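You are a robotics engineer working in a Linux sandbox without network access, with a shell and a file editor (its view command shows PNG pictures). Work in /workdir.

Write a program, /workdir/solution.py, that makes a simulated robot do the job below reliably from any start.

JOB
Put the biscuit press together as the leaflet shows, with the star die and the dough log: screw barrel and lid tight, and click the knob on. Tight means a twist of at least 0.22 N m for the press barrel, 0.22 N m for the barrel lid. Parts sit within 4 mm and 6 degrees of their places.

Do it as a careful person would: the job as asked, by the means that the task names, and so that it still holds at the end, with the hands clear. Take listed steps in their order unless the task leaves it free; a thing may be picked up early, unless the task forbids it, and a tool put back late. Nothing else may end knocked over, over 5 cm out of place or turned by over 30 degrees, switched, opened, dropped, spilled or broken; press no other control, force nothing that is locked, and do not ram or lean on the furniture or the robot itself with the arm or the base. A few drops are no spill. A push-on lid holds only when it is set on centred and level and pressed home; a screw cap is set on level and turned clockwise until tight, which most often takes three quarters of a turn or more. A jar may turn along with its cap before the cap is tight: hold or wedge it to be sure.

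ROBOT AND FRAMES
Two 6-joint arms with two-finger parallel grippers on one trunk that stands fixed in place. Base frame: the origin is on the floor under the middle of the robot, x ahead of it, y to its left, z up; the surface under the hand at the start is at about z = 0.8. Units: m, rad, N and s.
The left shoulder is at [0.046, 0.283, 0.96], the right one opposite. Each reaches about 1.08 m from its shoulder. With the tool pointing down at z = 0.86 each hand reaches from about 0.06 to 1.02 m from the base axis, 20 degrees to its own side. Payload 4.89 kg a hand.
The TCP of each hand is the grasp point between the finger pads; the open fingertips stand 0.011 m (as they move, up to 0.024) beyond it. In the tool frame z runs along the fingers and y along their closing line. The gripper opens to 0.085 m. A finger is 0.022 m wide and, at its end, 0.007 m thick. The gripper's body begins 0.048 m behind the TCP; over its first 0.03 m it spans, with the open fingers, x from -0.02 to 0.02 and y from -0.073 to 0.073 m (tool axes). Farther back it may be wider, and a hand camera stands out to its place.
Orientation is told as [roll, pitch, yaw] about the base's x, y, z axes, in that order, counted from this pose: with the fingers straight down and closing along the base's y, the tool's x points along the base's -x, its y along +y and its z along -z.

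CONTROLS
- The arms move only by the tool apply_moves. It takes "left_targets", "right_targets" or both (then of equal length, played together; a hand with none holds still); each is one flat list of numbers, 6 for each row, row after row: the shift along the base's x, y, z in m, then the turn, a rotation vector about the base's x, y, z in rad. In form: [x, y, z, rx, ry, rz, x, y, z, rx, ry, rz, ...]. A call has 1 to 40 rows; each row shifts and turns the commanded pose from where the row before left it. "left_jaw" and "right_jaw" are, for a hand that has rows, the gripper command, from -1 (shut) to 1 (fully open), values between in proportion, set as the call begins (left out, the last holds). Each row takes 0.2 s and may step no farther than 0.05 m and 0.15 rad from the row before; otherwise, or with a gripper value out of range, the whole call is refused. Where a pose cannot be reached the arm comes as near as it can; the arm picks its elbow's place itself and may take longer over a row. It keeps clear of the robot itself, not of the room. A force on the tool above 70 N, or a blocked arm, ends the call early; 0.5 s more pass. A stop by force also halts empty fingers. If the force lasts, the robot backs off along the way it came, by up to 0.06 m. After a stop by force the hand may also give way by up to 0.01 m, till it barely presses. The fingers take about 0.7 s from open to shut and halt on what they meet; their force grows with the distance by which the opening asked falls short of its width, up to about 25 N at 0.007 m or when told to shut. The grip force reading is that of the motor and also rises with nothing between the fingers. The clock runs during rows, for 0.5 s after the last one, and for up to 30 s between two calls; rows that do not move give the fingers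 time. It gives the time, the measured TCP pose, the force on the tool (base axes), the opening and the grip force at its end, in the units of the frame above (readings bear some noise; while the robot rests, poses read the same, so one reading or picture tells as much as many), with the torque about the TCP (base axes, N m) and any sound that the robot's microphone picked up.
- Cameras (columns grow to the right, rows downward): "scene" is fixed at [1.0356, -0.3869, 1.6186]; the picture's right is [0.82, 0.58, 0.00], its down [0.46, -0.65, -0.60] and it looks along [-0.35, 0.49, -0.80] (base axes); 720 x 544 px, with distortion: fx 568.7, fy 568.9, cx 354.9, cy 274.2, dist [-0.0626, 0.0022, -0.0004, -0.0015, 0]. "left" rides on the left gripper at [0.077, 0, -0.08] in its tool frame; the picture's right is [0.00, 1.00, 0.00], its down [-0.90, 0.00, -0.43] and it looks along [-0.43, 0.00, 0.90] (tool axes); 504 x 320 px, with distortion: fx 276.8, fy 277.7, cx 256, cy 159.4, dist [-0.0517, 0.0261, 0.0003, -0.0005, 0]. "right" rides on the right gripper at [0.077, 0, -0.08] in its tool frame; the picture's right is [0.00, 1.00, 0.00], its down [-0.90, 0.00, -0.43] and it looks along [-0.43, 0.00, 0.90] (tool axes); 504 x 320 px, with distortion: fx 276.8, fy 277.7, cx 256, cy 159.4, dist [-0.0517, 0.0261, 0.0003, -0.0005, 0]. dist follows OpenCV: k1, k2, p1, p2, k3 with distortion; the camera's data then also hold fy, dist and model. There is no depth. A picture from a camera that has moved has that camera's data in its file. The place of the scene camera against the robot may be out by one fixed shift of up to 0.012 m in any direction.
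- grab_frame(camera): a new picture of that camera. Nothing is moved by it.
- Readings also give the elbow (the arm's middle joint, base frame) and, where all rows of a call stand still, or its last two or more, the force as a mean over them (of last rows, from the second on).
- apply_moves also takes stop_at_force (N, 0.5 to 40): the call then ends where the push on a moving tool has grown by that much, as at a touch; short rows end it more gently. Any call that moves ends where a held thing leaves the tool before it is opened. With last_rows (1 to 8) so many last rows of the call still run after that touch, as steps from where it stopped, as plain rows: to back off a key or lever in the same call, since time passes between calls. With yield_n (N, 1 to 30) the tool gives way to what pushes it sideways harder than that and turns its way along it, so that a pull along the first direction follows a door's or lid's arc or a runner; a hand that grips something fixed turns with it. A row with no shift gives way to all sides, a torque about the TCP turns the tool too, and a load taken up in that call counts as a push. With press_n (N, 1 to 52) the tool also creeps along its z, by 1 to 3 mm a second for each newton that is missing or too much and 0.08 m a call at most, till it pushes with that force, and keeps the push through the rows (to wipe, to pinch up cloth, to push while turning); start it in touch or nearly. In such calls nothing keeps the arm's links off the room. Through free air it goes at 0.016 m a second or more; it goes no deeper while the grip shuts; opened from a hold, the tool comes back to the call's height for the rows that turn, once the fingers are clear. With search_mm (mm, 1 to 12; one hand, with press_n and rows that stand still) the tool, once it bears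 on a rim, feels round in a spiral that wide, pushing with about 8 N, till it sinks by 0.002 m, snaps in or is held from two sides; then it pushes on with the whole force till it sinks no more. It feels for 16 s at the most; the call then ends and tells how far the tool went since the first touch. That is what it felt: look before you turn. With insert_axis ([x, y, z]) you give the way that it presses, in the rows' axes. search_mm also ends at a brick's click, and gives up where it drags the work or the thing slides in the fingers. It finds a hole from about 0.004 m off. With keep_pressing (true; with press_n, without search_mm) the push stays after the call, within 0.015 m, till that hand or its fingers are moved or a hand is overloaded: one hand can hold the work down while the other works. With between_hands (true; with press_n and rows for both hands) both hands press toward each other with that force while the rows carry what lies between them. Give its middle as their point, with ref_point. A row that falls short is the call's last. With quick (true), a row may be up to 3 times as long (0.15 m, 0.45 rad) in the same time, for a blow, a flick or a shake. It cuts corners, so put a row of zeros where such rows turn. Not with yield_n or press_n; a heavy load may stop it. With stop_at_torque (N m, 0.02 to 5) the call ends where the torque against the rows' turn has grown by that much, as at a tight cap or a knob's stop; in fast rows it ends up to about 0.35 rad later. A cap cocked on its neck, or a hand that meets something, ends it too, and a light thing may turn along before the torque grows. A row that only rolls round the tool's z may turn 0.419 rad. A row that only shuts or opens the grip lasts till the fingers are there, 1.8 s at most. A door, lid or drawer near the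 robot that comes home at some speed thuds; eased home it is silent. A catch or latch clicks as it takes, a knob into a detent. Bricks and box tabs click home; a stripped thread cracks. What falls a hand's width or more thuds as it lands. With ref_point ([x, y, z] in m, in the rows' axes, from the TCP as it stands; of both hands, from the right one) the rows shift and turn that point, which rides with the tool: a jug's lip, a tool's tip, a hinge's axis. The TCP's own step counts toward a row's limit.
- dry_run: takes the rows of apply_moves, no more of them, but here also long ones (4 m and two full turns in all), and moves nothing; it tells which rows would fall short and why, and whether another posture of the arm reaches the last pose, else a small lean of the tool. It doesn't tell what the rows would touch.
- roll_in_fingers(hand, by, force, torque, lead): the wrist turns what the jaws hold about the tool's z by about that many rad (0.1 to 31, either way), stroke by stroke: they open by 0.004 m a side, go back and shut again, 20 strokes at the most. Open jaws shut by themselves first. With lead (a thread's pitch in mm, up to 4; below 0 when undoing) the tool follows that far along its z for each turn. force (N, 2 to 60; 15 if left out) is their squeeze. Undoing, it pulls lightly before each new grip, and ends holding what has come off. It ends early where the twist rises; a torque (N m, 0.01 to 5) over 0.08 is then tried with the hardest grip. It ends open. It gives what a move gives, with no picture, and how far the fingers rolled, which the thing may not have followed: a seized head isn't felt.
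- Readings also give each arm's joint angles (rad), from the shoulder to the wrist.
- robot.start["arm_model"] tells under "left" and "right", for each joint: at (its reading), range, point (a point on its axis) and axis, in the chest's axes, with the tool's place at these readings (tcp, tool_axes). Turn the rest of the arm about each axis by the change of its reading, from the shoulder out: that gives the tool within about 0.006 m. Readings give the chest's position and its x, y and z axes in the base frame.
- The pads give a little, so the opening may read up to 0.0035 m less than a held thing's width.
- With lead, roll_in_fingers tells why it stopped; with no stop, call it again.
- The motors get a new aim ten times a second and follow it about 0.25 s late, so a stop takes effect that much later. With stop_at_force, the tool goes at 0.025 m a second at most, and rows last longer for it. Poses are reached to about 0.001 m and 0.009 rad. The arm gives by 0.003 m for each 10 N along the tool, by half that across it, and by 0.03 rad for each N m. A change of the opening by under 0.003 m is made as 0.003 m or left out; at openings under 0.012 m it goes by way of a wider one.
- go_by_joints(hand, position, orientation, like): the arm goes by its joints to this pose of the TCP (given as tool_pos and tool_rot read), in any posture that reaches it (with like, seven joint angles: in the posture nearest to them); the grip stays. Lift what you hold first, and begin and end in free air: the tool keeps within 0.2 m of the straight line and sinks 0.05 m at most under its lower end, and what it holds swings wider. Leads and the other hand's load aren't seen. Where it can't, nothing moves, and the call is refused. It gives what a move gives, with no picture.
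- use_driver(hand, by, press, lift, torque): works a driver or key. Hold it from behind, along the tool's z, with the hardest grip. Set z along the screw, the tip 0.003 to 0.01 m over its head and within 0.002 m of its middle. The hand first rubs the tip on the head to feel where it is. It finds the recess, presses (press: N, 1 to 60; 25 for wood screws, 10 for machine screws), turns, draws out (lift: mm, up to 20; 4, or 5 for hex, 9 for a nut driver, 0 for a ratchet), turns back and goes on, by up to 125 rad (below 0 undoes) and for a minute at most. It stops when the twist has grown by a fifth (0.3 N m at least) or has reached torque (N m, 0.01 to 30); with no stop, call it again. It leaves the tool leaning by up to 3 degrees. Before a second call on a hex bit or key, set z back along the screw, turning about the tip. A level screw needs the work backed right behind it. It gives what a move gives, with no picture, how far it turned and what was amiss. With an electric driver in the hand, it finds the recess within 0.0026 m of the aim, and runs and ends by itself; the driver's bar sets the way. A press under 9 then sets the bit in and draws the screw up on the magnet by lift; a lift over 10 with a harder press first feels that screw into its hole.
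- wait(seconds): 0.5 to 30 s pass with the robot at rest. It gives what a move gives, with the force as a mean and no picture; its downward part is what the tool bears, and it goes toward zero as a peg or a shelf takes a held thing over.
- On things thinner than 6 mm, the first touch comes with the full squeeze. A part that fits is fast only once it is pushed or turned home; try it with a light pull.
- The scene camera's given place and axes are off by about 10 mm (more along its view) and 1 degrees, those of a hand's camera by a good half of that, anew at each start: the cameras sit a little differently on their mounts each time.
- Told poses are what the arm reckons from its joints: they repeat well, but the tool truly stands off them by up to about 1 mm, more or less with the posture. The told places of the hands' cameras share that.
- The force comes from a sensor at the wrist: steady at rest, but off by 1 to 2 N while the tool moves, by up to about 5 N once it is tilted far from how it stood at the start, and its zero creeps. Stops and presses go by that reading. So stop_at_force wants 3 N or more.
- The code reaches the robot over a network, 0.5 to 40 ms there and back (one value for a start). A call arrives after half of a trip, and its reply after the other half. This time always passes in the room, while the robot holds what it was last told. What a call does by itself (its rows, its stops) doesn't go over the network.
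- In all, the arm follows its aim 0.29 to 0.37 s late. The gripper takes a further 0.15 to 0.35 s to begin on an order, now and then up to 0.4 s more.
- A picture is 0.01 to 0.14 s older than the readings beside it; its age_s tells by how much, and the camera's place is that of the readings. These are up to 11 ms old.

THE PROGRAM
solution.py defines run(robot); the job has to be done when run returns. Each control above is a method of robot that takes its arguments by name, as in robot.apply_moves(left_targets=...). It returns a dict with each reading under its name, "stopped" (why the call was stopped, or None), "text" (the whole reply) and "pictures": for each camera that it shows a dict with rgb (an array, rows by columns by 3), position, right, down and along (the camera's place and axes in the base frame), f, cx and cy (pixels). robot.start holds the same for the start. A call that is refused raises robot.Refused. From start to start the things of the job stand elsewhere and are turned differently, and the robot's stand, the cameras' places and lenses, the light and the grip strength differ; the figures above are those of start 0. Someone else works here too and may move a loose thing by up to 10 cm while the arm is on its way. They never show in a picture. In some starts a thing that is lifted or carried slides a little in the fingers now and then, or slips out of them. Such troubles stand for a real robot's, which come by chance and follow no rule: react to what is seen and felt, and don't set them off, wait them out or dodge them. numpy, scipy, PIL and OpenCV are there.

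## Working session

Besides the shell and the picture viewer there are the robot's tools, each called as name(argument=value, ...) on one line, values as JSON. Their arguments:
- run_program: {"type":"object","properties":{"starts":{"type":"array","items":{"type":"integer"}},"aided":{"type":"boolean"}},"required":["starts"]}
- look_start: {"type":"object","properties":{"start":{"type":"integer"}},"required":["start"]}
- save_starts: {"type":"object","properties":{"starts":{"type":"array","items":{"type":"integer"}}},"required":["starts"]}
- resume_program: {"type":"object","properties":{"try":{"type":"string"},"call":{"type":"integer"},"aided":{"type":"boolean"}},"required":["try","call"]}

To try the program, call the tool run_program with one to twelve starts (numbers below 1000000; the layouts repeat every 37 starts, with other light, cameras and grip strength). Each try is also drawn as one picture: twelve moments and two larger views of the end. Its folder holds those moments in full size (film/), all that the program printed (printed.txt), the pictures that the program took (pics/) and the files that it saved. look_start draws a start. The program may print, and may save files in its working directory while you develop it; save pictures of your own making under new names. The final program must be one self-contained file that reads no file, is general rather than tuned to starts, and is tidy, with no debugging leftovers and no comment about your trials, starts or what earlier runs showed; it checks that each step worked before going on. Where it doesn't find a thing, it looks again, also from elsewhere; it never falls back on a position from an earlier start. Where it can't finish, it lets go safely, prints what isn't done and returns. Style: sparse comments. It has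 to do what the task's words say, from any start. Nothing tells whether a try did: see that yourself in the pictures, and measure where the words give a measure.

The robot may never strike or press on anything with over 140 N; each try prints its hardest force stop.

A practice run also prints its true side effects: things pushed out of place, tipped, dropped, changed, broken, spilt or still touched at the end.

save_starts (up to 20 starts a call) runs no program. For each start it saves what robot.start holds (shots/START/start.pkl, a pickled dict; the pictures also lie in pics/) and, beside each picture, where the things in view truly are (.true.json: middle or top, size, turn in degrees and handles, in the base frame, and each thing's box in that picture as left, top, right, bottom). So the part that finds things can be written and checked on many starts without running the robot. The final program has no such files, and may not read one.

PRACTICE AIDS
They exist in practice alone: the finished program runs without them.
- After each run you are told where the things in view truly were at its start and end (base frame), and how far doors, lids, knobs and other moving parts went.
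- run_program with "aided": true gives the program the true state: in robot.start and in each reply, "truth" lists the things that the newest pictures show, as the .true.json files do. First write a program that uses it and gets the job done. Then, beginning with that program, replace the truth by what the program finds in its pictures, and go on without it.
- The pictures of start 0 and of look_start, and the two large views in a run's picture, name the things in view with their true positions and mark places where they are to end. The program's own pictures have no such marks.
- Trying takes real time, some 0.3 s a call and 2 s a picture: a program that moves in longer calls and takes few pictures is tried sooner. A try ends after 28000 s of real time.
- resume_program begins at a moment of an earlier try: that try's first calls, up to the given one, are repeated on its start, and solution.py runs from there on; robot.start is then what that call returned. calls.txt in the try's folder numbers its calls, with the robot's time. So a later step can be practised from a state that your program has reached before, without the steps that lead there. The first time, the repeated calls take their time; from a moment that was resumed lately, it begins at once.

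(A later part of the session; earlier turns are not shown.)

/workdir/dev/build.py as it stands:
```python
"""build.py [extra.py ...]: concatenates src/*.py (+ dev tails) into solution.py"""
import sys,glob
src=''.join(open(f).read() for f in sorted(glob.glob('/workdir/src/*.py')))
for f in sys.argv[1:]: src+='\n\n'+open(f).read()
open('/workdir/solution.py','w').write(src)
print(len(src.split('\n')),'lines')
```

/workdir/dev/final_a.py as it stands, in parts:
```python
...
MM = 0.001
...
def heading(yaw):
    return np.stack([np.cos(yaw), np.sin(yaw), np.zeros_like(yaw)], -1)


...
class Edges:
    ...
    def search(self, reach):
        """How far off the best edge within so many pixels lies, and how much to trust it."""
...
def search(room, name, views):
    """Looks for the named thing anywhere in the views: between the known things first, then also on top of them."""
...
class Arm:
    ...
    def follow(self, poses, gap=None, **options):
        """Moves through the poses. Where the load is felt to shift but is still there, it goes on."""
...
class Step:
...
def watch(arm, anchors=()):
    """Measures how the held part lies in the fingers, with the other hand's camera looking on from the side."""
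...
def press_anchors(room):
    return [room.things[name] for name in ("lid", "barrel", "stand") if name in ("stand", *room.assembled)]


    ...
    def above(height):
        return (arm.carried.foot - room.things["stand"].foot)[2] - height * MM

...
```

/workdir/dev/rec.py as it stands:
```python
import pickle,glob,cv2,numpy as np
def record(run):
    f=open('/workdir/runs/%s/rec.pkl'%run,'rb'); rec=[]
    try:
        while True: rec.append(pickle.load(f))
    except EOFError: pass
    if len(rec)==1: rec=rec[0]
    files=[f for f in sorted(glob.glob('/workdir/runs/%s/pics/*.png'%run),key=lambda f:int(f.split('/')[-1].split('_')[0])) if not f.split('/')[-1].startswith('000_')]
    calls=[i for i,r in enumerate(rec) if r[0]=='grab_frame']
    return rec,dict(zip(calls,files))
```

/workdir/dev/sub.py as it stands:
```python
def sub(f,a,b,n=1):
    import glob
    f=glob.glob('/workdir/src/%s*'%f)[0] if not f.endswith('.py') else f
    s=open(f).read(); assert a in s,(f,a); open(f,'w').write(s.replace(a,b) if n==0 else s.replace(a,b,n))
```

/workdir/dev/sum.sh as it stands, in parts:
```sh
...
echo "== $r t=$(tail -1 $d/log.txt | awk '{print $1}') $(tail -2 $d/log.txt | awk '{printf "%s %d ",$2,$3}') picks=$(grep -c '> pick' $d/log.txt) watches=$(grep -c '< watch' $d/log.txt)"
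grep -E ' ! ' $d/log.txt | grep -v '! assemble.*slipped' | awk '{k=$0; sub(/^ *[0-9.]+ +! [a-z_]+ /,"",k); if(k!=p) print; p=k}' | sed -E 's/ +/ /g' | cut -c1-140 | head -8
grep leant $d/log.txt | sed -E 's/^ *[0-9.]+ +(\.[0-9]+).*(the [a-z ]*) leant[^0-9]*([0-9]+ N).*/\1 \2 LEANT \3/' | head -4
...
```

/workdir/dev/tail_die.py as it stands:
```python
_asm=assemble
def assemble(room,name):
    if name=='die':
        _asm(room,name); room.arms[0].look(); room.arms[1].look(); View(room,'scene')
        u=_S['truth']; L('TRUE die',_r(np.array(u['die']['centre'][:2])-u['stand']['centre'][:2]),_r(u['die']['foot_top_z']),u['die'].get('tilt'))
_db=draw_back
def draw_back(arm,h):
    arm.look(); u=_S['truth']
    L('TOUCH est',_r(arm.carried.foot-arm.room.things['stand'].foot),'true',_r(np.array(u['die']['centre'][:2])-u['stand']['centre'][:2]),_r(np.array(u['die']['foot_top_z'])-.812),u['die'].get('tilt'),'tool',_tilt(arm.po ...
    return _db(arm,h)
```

```bash
cd /workdir; for d in runs/038_*; do echo == $d; grep -E 'TOUCH|TRUE|let_go|< watch|plan_move|= stands| ! ' $d/log.txt | sed -E 's/ +/ /g; s/mid\[[^]]*\]//; s/cpu[0-9.]+//' | cut -c1-130 | head -26; done
```

```text
== runs/038_start112
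 185.8 < plan_move cost3.44 right tilt0 open62 lean0 hold[0.0 0.0 26.3] 
 234.2 < watch 3 views die  tilt2.2 sc0.00 ERR[0.4 -0.1 0.9] ttilt1 hold[-0.5 -0.7 26.2] lean-2.0 sc0.40 
 251.5 < watch 3 views die  tilt3.5 sc0.00 ERR[-0.5 -1.0 0.3] ttilt2 hold[-0.2 -0.9 25.6] lean1.5 sc0.46 
 269.0 < watch 3 views die  tilt0.3 sc0.00 ERR[-1.5 -0.7 -0.1] ttilt1 hold[-0.0 -0.7 25.9] lean1.1 sc0.39 
 277.5 > let_go die  tilt0.4 sc0.00 ERR[-1.1 -0.5 0.2] ttilt1 rel[-0.1 -0.4 73.4]
 302.2 = stands_on_press die  tilt2.7 sc0.00 ERR[-0.6 -0.5 -0.4] ttilt0 agree0.54 rel[0.4 -0.3 70.9]
 302.2 = stands_on_press die  tilt2.7 sc0.00 ERR[-0.4 0.1 0.5] ttilt0 agree0.55 rel[0.6 0.3 71.8]
 302.2 = stands_on_press die  tilt4.1 sc0.00 ERR[-0.6 -0.5 9.5] ttilt0 agree0.21 rel[0.4 -0.3 80.3]
 302.2 TRUE die [0.0 -1.0] [884.0 896.0] 0
== runs/038_start114
 190.1 < plan_move cost3.98 right tilt10 open62 lean-10 hold[7.0 0.0 26.2] 
 242.4 < watch 3 views die  tilt0.8 sc0.00 ERR[-1.4 -0.0 0.1] ttilt0 hold[6.9 0.5 25.4] lean-9.3 sc0.46 
 270.8 < watch 3 views die  tilt0.5 sc0.00 ERR[-1.1 -0.6 0.7] ttilt0 hold[7.0 0.3 25.9] lean-9.1 sc0.45 
 281.2 > let_go die  tilt0.1 sc0.00 ERR[-0.8 -0.1 0.4] ttilt0 rel[-0.1 0.2 72.7]
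 305.4 = stands_on_press die  tilt2.0 sc0.00 ERR[0.1 -0.3 0.4] ttilt0 agree0.54 rel[0.3 0.1 72.0]
 305.4 = stands_on_press die  tilt1.9 sc0.00 ERR[0.1 -0.3 0.4] ttilt0 agree0.54 rel[0.3 0.1 72.0]
 305.4 = stands_on_press die  tilt2.8 sc0.00 ERR[0.2 -0.6 2.1] ttilt0 agree0.39 rel[0.4 -0.2 73.3]
 305.4 TRUE die [0.0 0.0] [884.0 896.0] 0
== runs/038_start123
 184.0 < plan_move cost3.99 right tilt10 open62 lean-10 hold[4.0 0.0 26.2] 
 223.3 < watch 3 views die  tilt2.3 sc0.00 ERR[-0.5 -1.0 1.5] ttilt1 hold[4.4 0.1 25.6] lean-12.1 sc0.54 
 238.1 < watch 3 views die  tilt2.5 sc0.00 ERR[-0.9 -1.4 -0.2] ttilt2 hold[4.8 -0.1 26.1] lean-9.9 sc0.52 
 243.8 TOUCH est [-0.1 0.1 75.2] true [1.0 0.0] [74.0 87.0] 1 tool 10
 249.7 TOUCH est [0.4 -0.0 75.6] true [1.0 0.0] [75.0 87.0] 1 tool 10
 265.3 < watch 3 views die  tilt2.5 sc0.00 ERR[0.6 -0.8 1.4] ttilt1 hold[4.2 -0.2 26.1] lean-12.1 sc0.55 
 273.6 > let_go die  tilt0.2 sc0.00 ERR[0.6 -1.0 -0.0] ttilt2 rel[0.2 0.0 73.2]
 297.2 = stands_on_press die  tilt1.4 sc0.00 ERR[0.3 -0.2 -0.4] ttilt0 agree0.57 rel[-0.1 0.0 71.4]
 297.2 = stands_on_press die  tilt1.4 sc0.00 ERR[0.3 -0.2 -0.4] ttilt0 agree0.57 rel[-0.1 0.0 71.5]
 297.2 = stands_on_press die  tilt7.4 sc0.00 ERR[0.1 -0.4 11.5] ttilt0 agree0.23 rel[-0.3 -0.2 80.9]
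 297.2 TRUE die [0.0 0.0] [884.0 896.0] 0
```

```bash
cd /workdir/dev; python3 - <<'E'
from sub import sub
sub('70','''            if name == "log":
                watch(arm, press_anchors(room))
''','''            if name == "die" and above(step.sure) > 0:
                arm.follow([arm.pose] * 2, press_n=8, search_mm=3, insert_axis=[0, 0, -1])
            if name == "log":
                watch(arm, press_anchors(room))
''')
E
cat > tail_off.py <<'E'
_fm=find_mouth
def find_mouth(room,arm,step):
    s=int(_os.getcwd().split('start')[-1].split('_')[0])
    return _fm(room,arm,step)+heading(np.array(s*1.3))*(1.2+.4*(s%3))*MM
E
cd ..; python3 dev/build.py dev/hooks.py dev/tail_die.py dev/tail_off.py
```

```text
1973 lines
```

run_program(starts=[112,123,36,39,44,80], aided=true)

```text
start 112: the program ran to its end; ended at 325 s after 111 calls; force stops 0; side effects: none; picture: runs/039_start112/film.png
truly, at the start (base frame, m): biscuit press stand middle [0.791, 0.025, 0.849], turned 88.0 degrees; star die middle [0.809, -0.156, 0.818], turned 88.0 degrees; chilled dough log middle [0.888, -0.189, 0.837], turned -119.0 degrees; press piston middle [0.755, 0.239, 0.849], turned 131.0 degrees; stop collar middle [0.716, -0.083, 0.82], turned 87.0 degrees; press barrel middle [0.75, 0.161, 0.856], turned 88.0 degrees; barrel lid middle [0.869, 0.132, 0.82], turned 88.0 degrees; press knob middle [0.939, 0.087, 0.826], turned 84.0 degrees; press leaflet middle [0.536, 0.008, 0.933], turned 91.0 degrees; dough block middle [0.479, 0.292, 0.811]; dough block middle [0.575, 0.309, 0.811]; rough dough lump middle [0.48, 0.375, 0.814]; weighing scale middle [0.612, -0.4, 0.858], turned -90.0 degrees; dough ball middle [0.753, 0.305, 0.82];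 flower die middle [0.729, -0.153, 0.818], turned 88.0 degrees; dough ball middle [0.678, 0.393, 0.817]
truly, at the end (base frame, m): biscuit press stand middle [0.791, 0.025, 0.849], turned 88.0 degrees; star die middle [0.79, 0.024, 0.89], turned 89.0 degrees; chilled dough log middle [0.888, -0.189, 0.837], turned -119.0 degrees; press piston middle [0.755, 0.239, 0.849], turned 131.0 degrees; stop collar middle [0.716, -0.083, 0.82], turned 87.0 degrees; press barrel middle [0.75, 0.161, 0.856], turned 88.0 degrees; barrel lid middle [0.869, 0.132, 0.82], turned 88.0 degrees; press knob middle [0.939, 0.087, 0.826], turned 84.0 degrees; scale tare key middle [0.484, -0.44, 0.865], slid to -0.0 (shut 0.0, open 0.002); scale power key middle [0.484, -0.491, 0.865], slid to -0.0 (shut 0.0, open 0.002)
truly, parts that move: scale tare key slides from 0 (shut) to 2 (open) mm: -0 at the start, -0 to -0 on the way, -0 at the end; scale power key slides from 0 (shut) to 2 (open) mm: -0 at the start, -0 to -0 on the way, -0 at the end
The press is put together.

start 123: the program ran to its end; ended at 279 s after 98 calls; force stops 0; side effects: none; picture: runs/039_start123/film.png
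truly, at the start (base frame, m): biscuit press stand middle [0.783, 0.114, 0.849], turned 7.0 degrees; star die middle [0.916, -0.084, 0.818], turned -11.0 degrees; chilled dough log middle [0.821, -0.064, 0.837], turned 170.0 degrees; press piston middle [0.865, 0.375, 0.837], turned 100.0 degrees; stop collar middle [0.694, 0.014, 0.82], turned 45.0 degrees; press barrel middle [0.724, 0.33, 0.836], turned 1.0 degrees; barrel lid middle [0.835, 0.23, 0.82], turned 90.0 degrees; press knob middle [0.948, 0.315, 0.814], turned 175.0 degrees; scale tare key middle [0.484, -0.34, 0.865], slid to -0.0 (shut 0.0, open 0.002); weighing scale middle [0.612, -0.3, 0.858], turned -90.0 degrees; scale power key middle [0.484, -0.391, 0.865], slid to -0.0 (shut 0.0, open 0.002); dough block middle [0.575, 0.409, 0.811]; dough block middle [0.48, 0.392, 0.811]; rough dough lump middle [0.48, 0.475, 0.814]; press leaflet middle [0.525, 0.11, 0.933], turned 90.0 degrees; dough ball middle [0.678, 0.493, 0.817]
truly, at the end (base frame, m): biscuit press stand middle [0.783, 0.114, 0.849], turned 7.0 degrees; star die middle [0.783, 0.114, 0.89], turned 11.0 degrees; chilled dough log middle [0.821, -0.064, 0.837], turned 170.0 degrees; press piston middle [0.865, 0.375, 0.837], turned 100.0 degrees; stop collar middle [0.694, 0.014, 0.82], turned 45.0 degrees; press barrel middle [0.729, 0.33, 0.836], turned 0.0 degrees; barrel lid middle [0.835, 0.23, 0.82], turned 90.0 degrees; press knob middle [0.948, 0.315, 0.814], turned 175.0 degrees; scale power key middle [0.484, -0.391, 0.865], slid to -0.0 (shut 0.0, open 0.002); scale tare key middle [0.484, -0.34, 0.865], slid to -0.0 (shut 0.0, open 0.002); rough dough lump middle [0.48, 0.475, 0.814]
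truly, parts that move: scale tare key slides from 0 (shut) to 2 (open) mm: -0 at the start, -0 to -0 on the way, -0 at the end; scale power key slides from 0 (shut) to 2 (open) mm: -0 at the start, -0 to -0 on the way, -0 at the end
The press is put together.

start 36: the program ran to its end; ended at 333 s after 106 calls; force stops 0; side effects: none; picture: runs/039_start36/film.png
truly, at the start (base frame, m): biscuit press stand middle [0.71, -0.08, 0.849], turned 90.0 degrees; star die middle [0.817, -0.108, 0.818], turned -162.0 degrees; chilled dough log middle [0.811, -0.28, 0.837], turned -81.0 degrees; press piston middle [0.764, 0.124, 0.849], turned 47.0 degrees; stop collar middle [0.615, -0.141, 0.82], turned -20.0 degrees; press barrel middle [0.699, 0.042, 0.842], turned 13.0 degrees; barrel lid middle [0.817, 0.011, 0.82], turned 167.0 degrees; press knob middle [0.913, -0.039, 0.814], turned 51.0 degrees; weighing scale middle [0.562, -0.5, 0.858], turned -90.0 degrees; scale tare key middle [0.434, -0.54, 0.865], slid to -0.0 (shut 0.0, open 0.002); dough block middle [0.524, 0.209, 0.811]; flower die middle [0.655, -0.26, 0.818], turned 90.0 degrees; dough block middle [0.429, 0.192, 0.811]; press leaflet middle [0.475, -0.09, 0.933], turned 90.0 degrees; scale power key middle [0.434, -0.591, 0.865], slid to -0.0 (shut 0.0, open 0.002); rough dough lump middle [0.43, 0.275, 0.814]
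truly, at the end (base frame, m): biscuit press stand middle [0.712, -0.079, 0.849], turned 90.0 degrees; star die middle [0.712, -0.079, 0.89], turned -154.0 degrees; chilled dough log middle [0.812, -0.279, 0.837], turned -81.0 degrees; press piston middle [0.765, 0.125, 0.849], turned 47.0 degrees; stop collar middle [0.616, -0.14, 0.82], turned -20.0 degrees; press barrel middle [0.699, 0.055, 0.842], turned 83.0 degrees; barrel lid middle [0.818, 0.012, 0.82], turned 167.0 degrees; press knob middle [0.913, -0.039, 0.814], turned 51.0 degrees; scale tare key middle [0.434, -0.54, 0.865], slid to -0.0 (shut 0.0, open 0.002); scale power key middle [0.434, -0.591, 0.865], slid to -0.0 (shut 0.0, open 0.002); dough ball middle [0.431, 0.512, 0.818]; dough ball middle [0.435, 0.43, 0.818]; dough ball middle [0.447, 0.359, 0.819]; weighing scale middle [0.562, -0.5, 0.858], turned -90.0 degrees; dough ball middle [0.506, 0.418, 0.818]
truly, parts that move: scale tare key slides from 0 (shut) to 2 (open) mm: -0 at the start, -0 to -0 on the way, -0 at the end; scale power key slides from 0 (shut) to 2 (open) mm: -0 at the start, -0 to -0 on the way, -0 at the end
The press is put together.

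start 39: the program ran to its end; ended at 301 s after 99 calls; force stops 0; side effects: none; picture: runs/039_start39/film.png
truly, at the start (base frame, m): biscuit press stand middle [0.71, 0.12, 0.849], turned 90.0 degrees; star die middle [0.794, -0.106, 0.816], turned -107.0 degrees; chilled dough log middle [0.875, -0.078, 0.837], turned 71.0 degrees; press piston middle [0.74, 0.305, 0.849], turned 90.0 degrees; stop collar middle [0.869, -0.003, 0.82], turned 149.0 degrees; press barrel middle [0.647, 0.274, 0.842], turned -50.0 degrees; barrel lid middle [0.823, 0.32, 0.82], turned 65.0 degrees; press knob middle [0.854, 0.199, 0.826], turned 4.0 degrees; weighing scale middle [0.562, -0.3, 0.858], turned -90.0 degrees; dough block middle [0.525, 0.409, 0.811]; press leaflet middle [0.475, 0.11, 0.933], turned 90.0 degrees; dough block middle [0.43, 0.392, 0.811]; scale tare key middle [0.434, -0.34, 0.865], slid to -0.0 (shut 0.0, open 0.002); flower die middle [0.655, -0.06, 0.818], turned 90.0 degrees; rough dough lump middle [0.43, 0.475, 0.814]; dough ball middle [0.628, 0.493, 0.817]
truly, at the end (base frame, m): biscuit press stand middle [0.71, 0.12, 0.849], turned 90.0 degrees; star die middle [0.71, 0.121, 0.89], turned -163.0 degrees; chilled dough log middle [0.875, -0.078, 0.837], turned 71.0 degrees; press piston middle [0.74, 0.305, 0.849], turned 90.0 degrees; stop collar middle [0.869, -0.003, 0.82], turned 149.0 degrees; press barrel middle [0.639, 0.267, 0.842], turned -120.0 degrees; barrel lid middle [0.823, 0.32, 0.82], turned 65.0 degrees; press knob middle [0.854, 0.199, 0.826], turned 4.0 degrees; scale power key middle [0.434, -0.391, 0.865], slid to -0.0 (shut 0.0, open 0.002); scale tare key middle [0.434, -0.34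, 0.865], slid to -0.0 (shut 0.0, open 0.002); rough dough lump middle [0.43, 0.475, 0.814]; dough block middle [0.43, 0.392, 0.811]; dough ball middle [0.447, 0.559, 0.819]
truly, parts that move: scale tare key slides from 0 (shut) to 2 (open) mm: -0 at the start, -0 to -0 on the way, -0 at the end; scale power key slides from 0 (shut) to 2 (open) mm: -0 at the start, -0 to -0 on the way, -0 at the end
The press is put together.

start 44: the program ran to its end; ended at 290 s after 101 calls; force stops 0; side effects: none; picture: runs/039_start44/film.png
truly, at the start (base frame, m): biscuit press stand middle [0.645, -0.037, 0.849], turned 106.0 degrees; star die middle [0.715, -0.269, 0.818], turned -145.0 degrees; chilled dough log middle [0.771, -0.135, 0.837], turned 92.0 degrees; press piston middle [0.768, 0.164, 0.842], turned -12.0 degrees; stop collar middle [0.808, -0.295, 0.82], turned 90.0 degrees; press barrel middle [0.58, 0.111, 0.842], turned 3.0 degrees; barrel lid middle [0.777, 0.02, 0.82], turned 157.0 degrees; press knob middle [0.864, -0.104, 0.814], turned 58.0 degrees; press leaflet middle [0.433, -0.093, 0.933], turned 92.0 degrees; dough ball middle [0.653, 0.205, 0.82]; dough block middle [0.475, 0.209, 0.811]; flower die middle [0.605, -0.26, 0.818], turned 90.0 degrees; dough ball middle [0.578, 0.293, 0.817]; dough ball middle [0.647, 0.283, 0.82]; dough block middle [0.379, 0.192, 0.811]; weighing scale middle [0.512, -0.5, 0.858], turned -90.0 degrees
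truly, at the end (base frame, m): biscuit press stand middle [0.645, -0.037, 0.849], turned 106.0 degrees; star die middle [0.644, -0.037, 0.89], turned -135.0 degrees; chilled dough log middle [0.771, -0.135, 0.837], turned 92.0 degrees; press piston middle [0.768, 0.164, 0.842], turned -12.0 degrees; stop collar middle [0.808, -0.295, 0.82], turned 90.0 degrees; press barrel middle [0.58, 0.122, 0.842], turned 74.0 degrees; barrel lid middle [0.777, 0.02, 0.82], turned 157.0 degrees; press knob middle [0.864, -0.104, 0.814], turned 58.0 degrees; scale tare key middle [0.384, -0.54, 0.865], slid to -0.0 (shut 0.0, open 0.002); scale power key middle [0.384, -0.591, 0.865], slid to -0.0 (shut 0.0, open 0.002); weighing scale middle [0.512, -0.5, 0.858], turned -90.0 degrees; dough ball middle [0.385, 0.43, 0.818]; dough ball middle [0.381, 0.512, 0.818]; dough ball middle [0.456, 0.417, 0.818]; dough ball middle [0.397, 0.359, 0.819]; dough ball middle [0.463, 0.504, 0.819]
truly, parts that move: scale tare key slides from 0 (shut) to 2 (open) mm: -0 at the start, -0 to -0 on the way, -0 at the end; scale power key slides from 0 (shut) to 2 (open) mm: -0 at the start, -0 to -0 on the way, -0 at the end
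The press is put together.

start 80: the program ran to its end; ended at 316 s after 100 calls; force stops 0; side effects: none; picture: runs/039_start80/film.png
truly, at the start (base frame, m): biscuit press stand middle [0.76, 0.07, 0.849], turned 90.0 degrees; star die middle [0.789, -0.121, 0.818], turned 33.0 degrees; chilled dough log middle [0.678, -0.039, 0.837], turned -64.0 degrees; press piston middle [0.783, 0.314, 0.842], turned -8.0 degrees; stop collar middle [0.766, -0.024, 0.82], turned -66.0 degrees; press barrel middle [0.677, 0.252, 0.842], turned 96.0 degrees; barrel lid middle [0.865, 0.126, 0.82], turned -21.0 degrees; press knob middle [0.967, -0.031, 0.814], turned 139.0 degrees; weighing scale middle [0.612, -0.35, 0.858], turned -90.0 degrees; flower die middle [0.705, -0.11, 0.818], turned 90.0 degrees; press leaflet middle [0.525, 0.06, 0.933], turned 90.0 degrees; dough block middle [0.575, 0.359, 0.811]; dough block middle [0.48, 0.342, 0.811]; dough ball middle [0.753, 0.355, 0.82]; rough dough lump middle [0.48, 0.425, 0.814]; dough ball middle [0.678, 0.443, 0.817]
truly, at the end (base frame, m): biscuit press stand middle [0.76, 0.07, 0.849], turned 90.0 degrees; star die middle [0.76, 0.07, 0.89], turned 45.0 degrees; chilled dough log middle [0.678, -0.039, 0.837], turned -64.0 degrees; press piston middle [0.783, 0.314, 0.842], turned -8.0 degrees; stop collar middle [0.766, -0.024, 0.82], turned -66.0 degrees; press barrel middle [0.671, 0.252, 0.841], turned 153.0 degrees; barrel lid middle [0.865, 0.126, 0.82], turned -21.0 degrees; press knob middle [0.967, -0.031, 0.814], turned 139.0 degrees; scale power key middle [0.484, -0.441, 0.865], slid to -0.0 (shut 0.0, open 0.002); scale tare key middle [0.484, -0.39, 0.865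], slid to -0.0 (shut 0.0, open 0.002); rough dough lump middle [0.48, 0.425, 0.814]; dough ball middle [0.497, 0.509, 0.819]
truly, parts that move: scale power key slides from 0 (shut) to 2 (open) mm: -0 at the start, -0 to -0 on the way, -0 at the end; scale tare key slides from 0 (shut) to 2 (open) mm: -0 at the start, -0 to -0 on the way, -0 at the end
The press is put together.
```

```bash
cd /workdir; for d in runs/039_*; do echo == $d; grep -B1 -A1 'search_mm' $d/log.txt | sed -E 's/ +/ /g; s/mid\[[^]]*\]//; s/cpu[0-9.]+//; s/\{[^}]*\}//' | cut -c1-230 | head -8;  grep -E 'TOUCH|TRUE| ! ' $d/log.txt | sed -E 's/ +/ /g' | cut -c1-130 | head -8; done; cd dev; python3 - <<'E'
from rec import record
import glob,os
for d in sorted(glob.glob('/workdir/runs/039_*')):
    rec,_=record(os.path.basename(d))
    for k,a,q in rec:
        if 'search_mm' in a: print(d[-4:],[l for l in q['text'].split('\n') if l and not l.startswith(('left','right','chest','time','picture'))]); break
E
```

```text
== runs/039_start112
 283.1 .97 r 10  [790.8 26.7 914.0] F [0.1 -1.2 1.1] g 45.9 ['stopped in row 5 (right hand): the force on the tool changed by as much as was asked; the ']
 293.0 .98 r 2  [788.8 24.4 910.8] F [1.6 0.3 0.6] g 45.9 ['the right tool went since the first touch: [-0.0021, -0.0024, -0.003]', 'stopped in row 2 (right hand): it sank and bears again, or is held from two sides; the com']
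 293.0 > let_go die  tilt0.2 sc0.00 ERR[-1.5 -0.7 0.6] ttilt0 rel[-1.6 -0.5 72.9]
 317.6 TRUE die [-1.0 -1.0] [884.0 896.0] 0
== runs/039_start123
 271.7 TRUE die [0.0 0.0] [884.0 896.0] 0
== runs/039_start36
 291.1 .93 r 10  [708.5 -79.4 910.8] F [0.5 0.2 0.9] g 45.6 ['stopped in row 9 (right hand): the force on the tool changed by as much as was asked; the ']
 308.3 .94 r 2  [711.6 -79.4 909.7] F [-3.8 9.4 7.3] g 45.6 ['the right tool went since the first touch: [0.0029, 0.0, -0.0009]']
 308.3 > let_go die  tilt0.4 sc0.00 ERR[-0.0 -0.9 0.4] ttilt0 rel[2.0 0.6 72.6]
 326.4 TRUE die [0.0 0.0] [884.0 896.0] 0
== runs/039_start39
 260.7 .85 r 10  [711.5 121.0 912.6] F [0.2 -0.1 -0.3] g 45.6 ['stopped in row 4 (right hand): the force on the tool changed by as much as was asked; the ']
 271.1 .86 r 2  [710.3 122.0 909.6] F [0.9 -0.5 0.5] g 45.6 ['the right tool went since the first touch: [-0.0006, 0.001, -0.0021]', 'stopped in row 2 (right hand): it sank and bears again, or is held from two sides; the com']
 271.1 > let_go die  tilt0.5 sc0.00 ERR[-0.7 0.4 0.5] ttilt0 rel[-0.3 1.3 72.7]
 294.4 TRUE die [0.0 1.0] [884.0 896.0] 0
== runs/039_start44
 256.8 .88 r 10  [647.1 -35.6 913.5] F [-0.1 -0.2 -0.6] g 45.6 ['stopped in row 6 (right hand): the force on the tool changed by as much as was asked; the ']
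 266.6 .89 r 2  [644.6 -36.9 910.5] F [2.4 1.2 -1.5] g 45.6 ['the right tool went since the first touch: [-0.0023, -0.0015, -0.0027]', 'stopped in row 2 (right hand): it sank and bears again, or is held from two sides; the com']
 266.6 > let_go die  tilt0.1 sc0.00 ERR[0.6 -1.2 0.8] ttilt0 rel[-0.6 -0.2 73.0]
 283.9 TRUE die [-1.0 0.0] [884.0 896.0] 0
== runs/039_start80
 274.3 .86 r 10  [758.9 69.9 911.7] F [0.7 0.0 -0.1] g 45.9 ['stopped in row 7 (right hand): the force on the tool changed by as much as was asked; the ']
 284.4 .87 r 2  [761.2 70.9 909.0] F [-0.7 -0.5 0.5] g 45.6 ['the right tool went since the first touch: [0.0021, 0.0013, -0.0024]', 'stopped in row 2 (right hand): it sank and bears again, or is held from two sides; the com']
 284.4 > let_go die  tilt1.2 sc0.00 ERR[-0.3 -0.1 0.0] ttilt0 rel[0.0 0.4 71.9]
 309.2 TRUE die [0.0 0.0] [884.0 896.0] 0
t112 ['the right tool went since the first touch: [-0.0021, -0.0024, -0.003]', 'stopped in row 2 (right hand): it sank and bears again, or is held from two sides; the commanded pose is now the measured one']
rt36 ['the right tool went since the first touch: [0.0029, 0.0, -0.0009]']
rt39 ['the right tool went since the first touch: [-0.0006, 0.001, -0.0021]', 'stopped in row 2 (right hand): it sank and bears again, or is held from two sides; the commanded pose is now the measured one']
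rt44 ['the right tool went since the first touch: [-0.0023, -0.0015, -0.0027]', 'stopped in row 2 (right hand): it sank and bears again, or is held from two sides; the commanded pose is now the measured one']
rt80 ['the right tool went since the first touch: [0.0021, 0.0013, -0.0024]', 'stopped in row 2 (right hand): it sank and bears again, or is held from two sides; the commanded pose is now the measured one']
```

```bash
cd /workdir
python3 - <<'E'
import glob,re,collections
ret=collections.defaultdict(list); rel=collections.defaultdict(list); seat=collections.defaultdict(list)
for d in sorted(glob.glob('/workdir/runs/03[2346]_*')):
    cur=None;n=0;ins=False
    for l in open(d+'/log.txt'):
        m=re.search(r'> assemble (\w+)',l)
        if m: cur=m[1]
        if '> insert' in l: n=0;ins=True
        if '> set_down' in l: ins=False
        if '< draw_back' in l: n+=1
        if '> let_go' in l and ins:
            ret[cur].append(n); rel[cur].append(float(l.split()[-1].strip(']'))); ins=False
        m=re.search(r'< stands_on_press (True|False)',l)
        if m: seat[cur].append(m[1][0])
for k in ret: print(k,len(ret[k]),'retries',[x for x in ret[k] if x],'release z %.1f..%.1f'%(min(rel[k]),max(rel[k])),'seat checks',collections.Counter(seat[k]))
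E
grep -h ' ! ' runs/03[2346]_*/log.txt | grep -v '! assemble' | sed -E 's/^ *[0-9.]+ +! //' | sort | uniq -c | sort -rn
```

```text
die 38 retries [4, 1, 1, 12, 1, 4, 3, 4, 1, 4, 3, 1] release z 72.2..73.7 seat checks Counter({'T': 38, 'F': 6})
barrel 38 retries [] release z 68.3..69.6 seat checks Counter({'T': 76, 'F': 6})
log 38 retries [] release z 113.6..123.9 seat checks Counter({'T': 38, 'F': 5})
piston 38 retries [] release z 135.1..136.4 seat checks Counter({'T': 38, 'F': 2})
lid 38 retries [1] release z 141.5..147.0 seat checks Counter({'T': 76})
collar 38 retries [] release z 154.1..157.5 seat checks Counter({'T': 38, 'F': 1})
knob 38 retries [2] release z 199.0..201.0 seat checks Counter({'T': 75, 'F': 2})
      4 press_knob the knob did not click
      4 click the knob did not click
      3 pick the barrel has slipped out of the fingers
      2 set_down there is no place to put the log down
      2 pick the log has slipped out of the fingers
      2 pick the knob has slipped out of the fingers
      2 pick the die has slipped out of the fingers
      2 insert the piston has slipped out of the fingers
      2 insert the die has slipped out of the fingers
      2 insert the die can't be brought over the press
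      2 insert the barrel has slipped out of the fingers
      1 set_down the barrel has slipped out of the fingers
      1 pick the piston is not between the fingers
      1 pick the lid is no longer where it was
      1 pick the die is no longer where it was
      1 pick the collar has slipped out of the fingers
      1 pick the barrel is no longer where it was
      1 insert the log has slipped out of the fingers
      1 insert the left arm was stopped on its way: stopped in row 1 (right hand): the held thing left the tool; the commanded pose is now the measured one
```

```bash
cd /workdir; python3 dev/build.py; python3 -m py_compile solution.py && echo compiled; awk 'length>120{print FILENAME": "FNR}' solution.py; diff dev/final_a.py solution.py; cp solution.py dev/final_b.py; md5sum solution.py
```

```text
1866 lines
compiled
1623a1624,1625
>             if name == "die" and above(step.sure) > 0:
>                 arm.follow([arm.pose] * 2, press_n=8, search_mm=3, insert_axis=[0, 0, -1])
2005d7255a877e47082c53003733f2bf  solution.py
```

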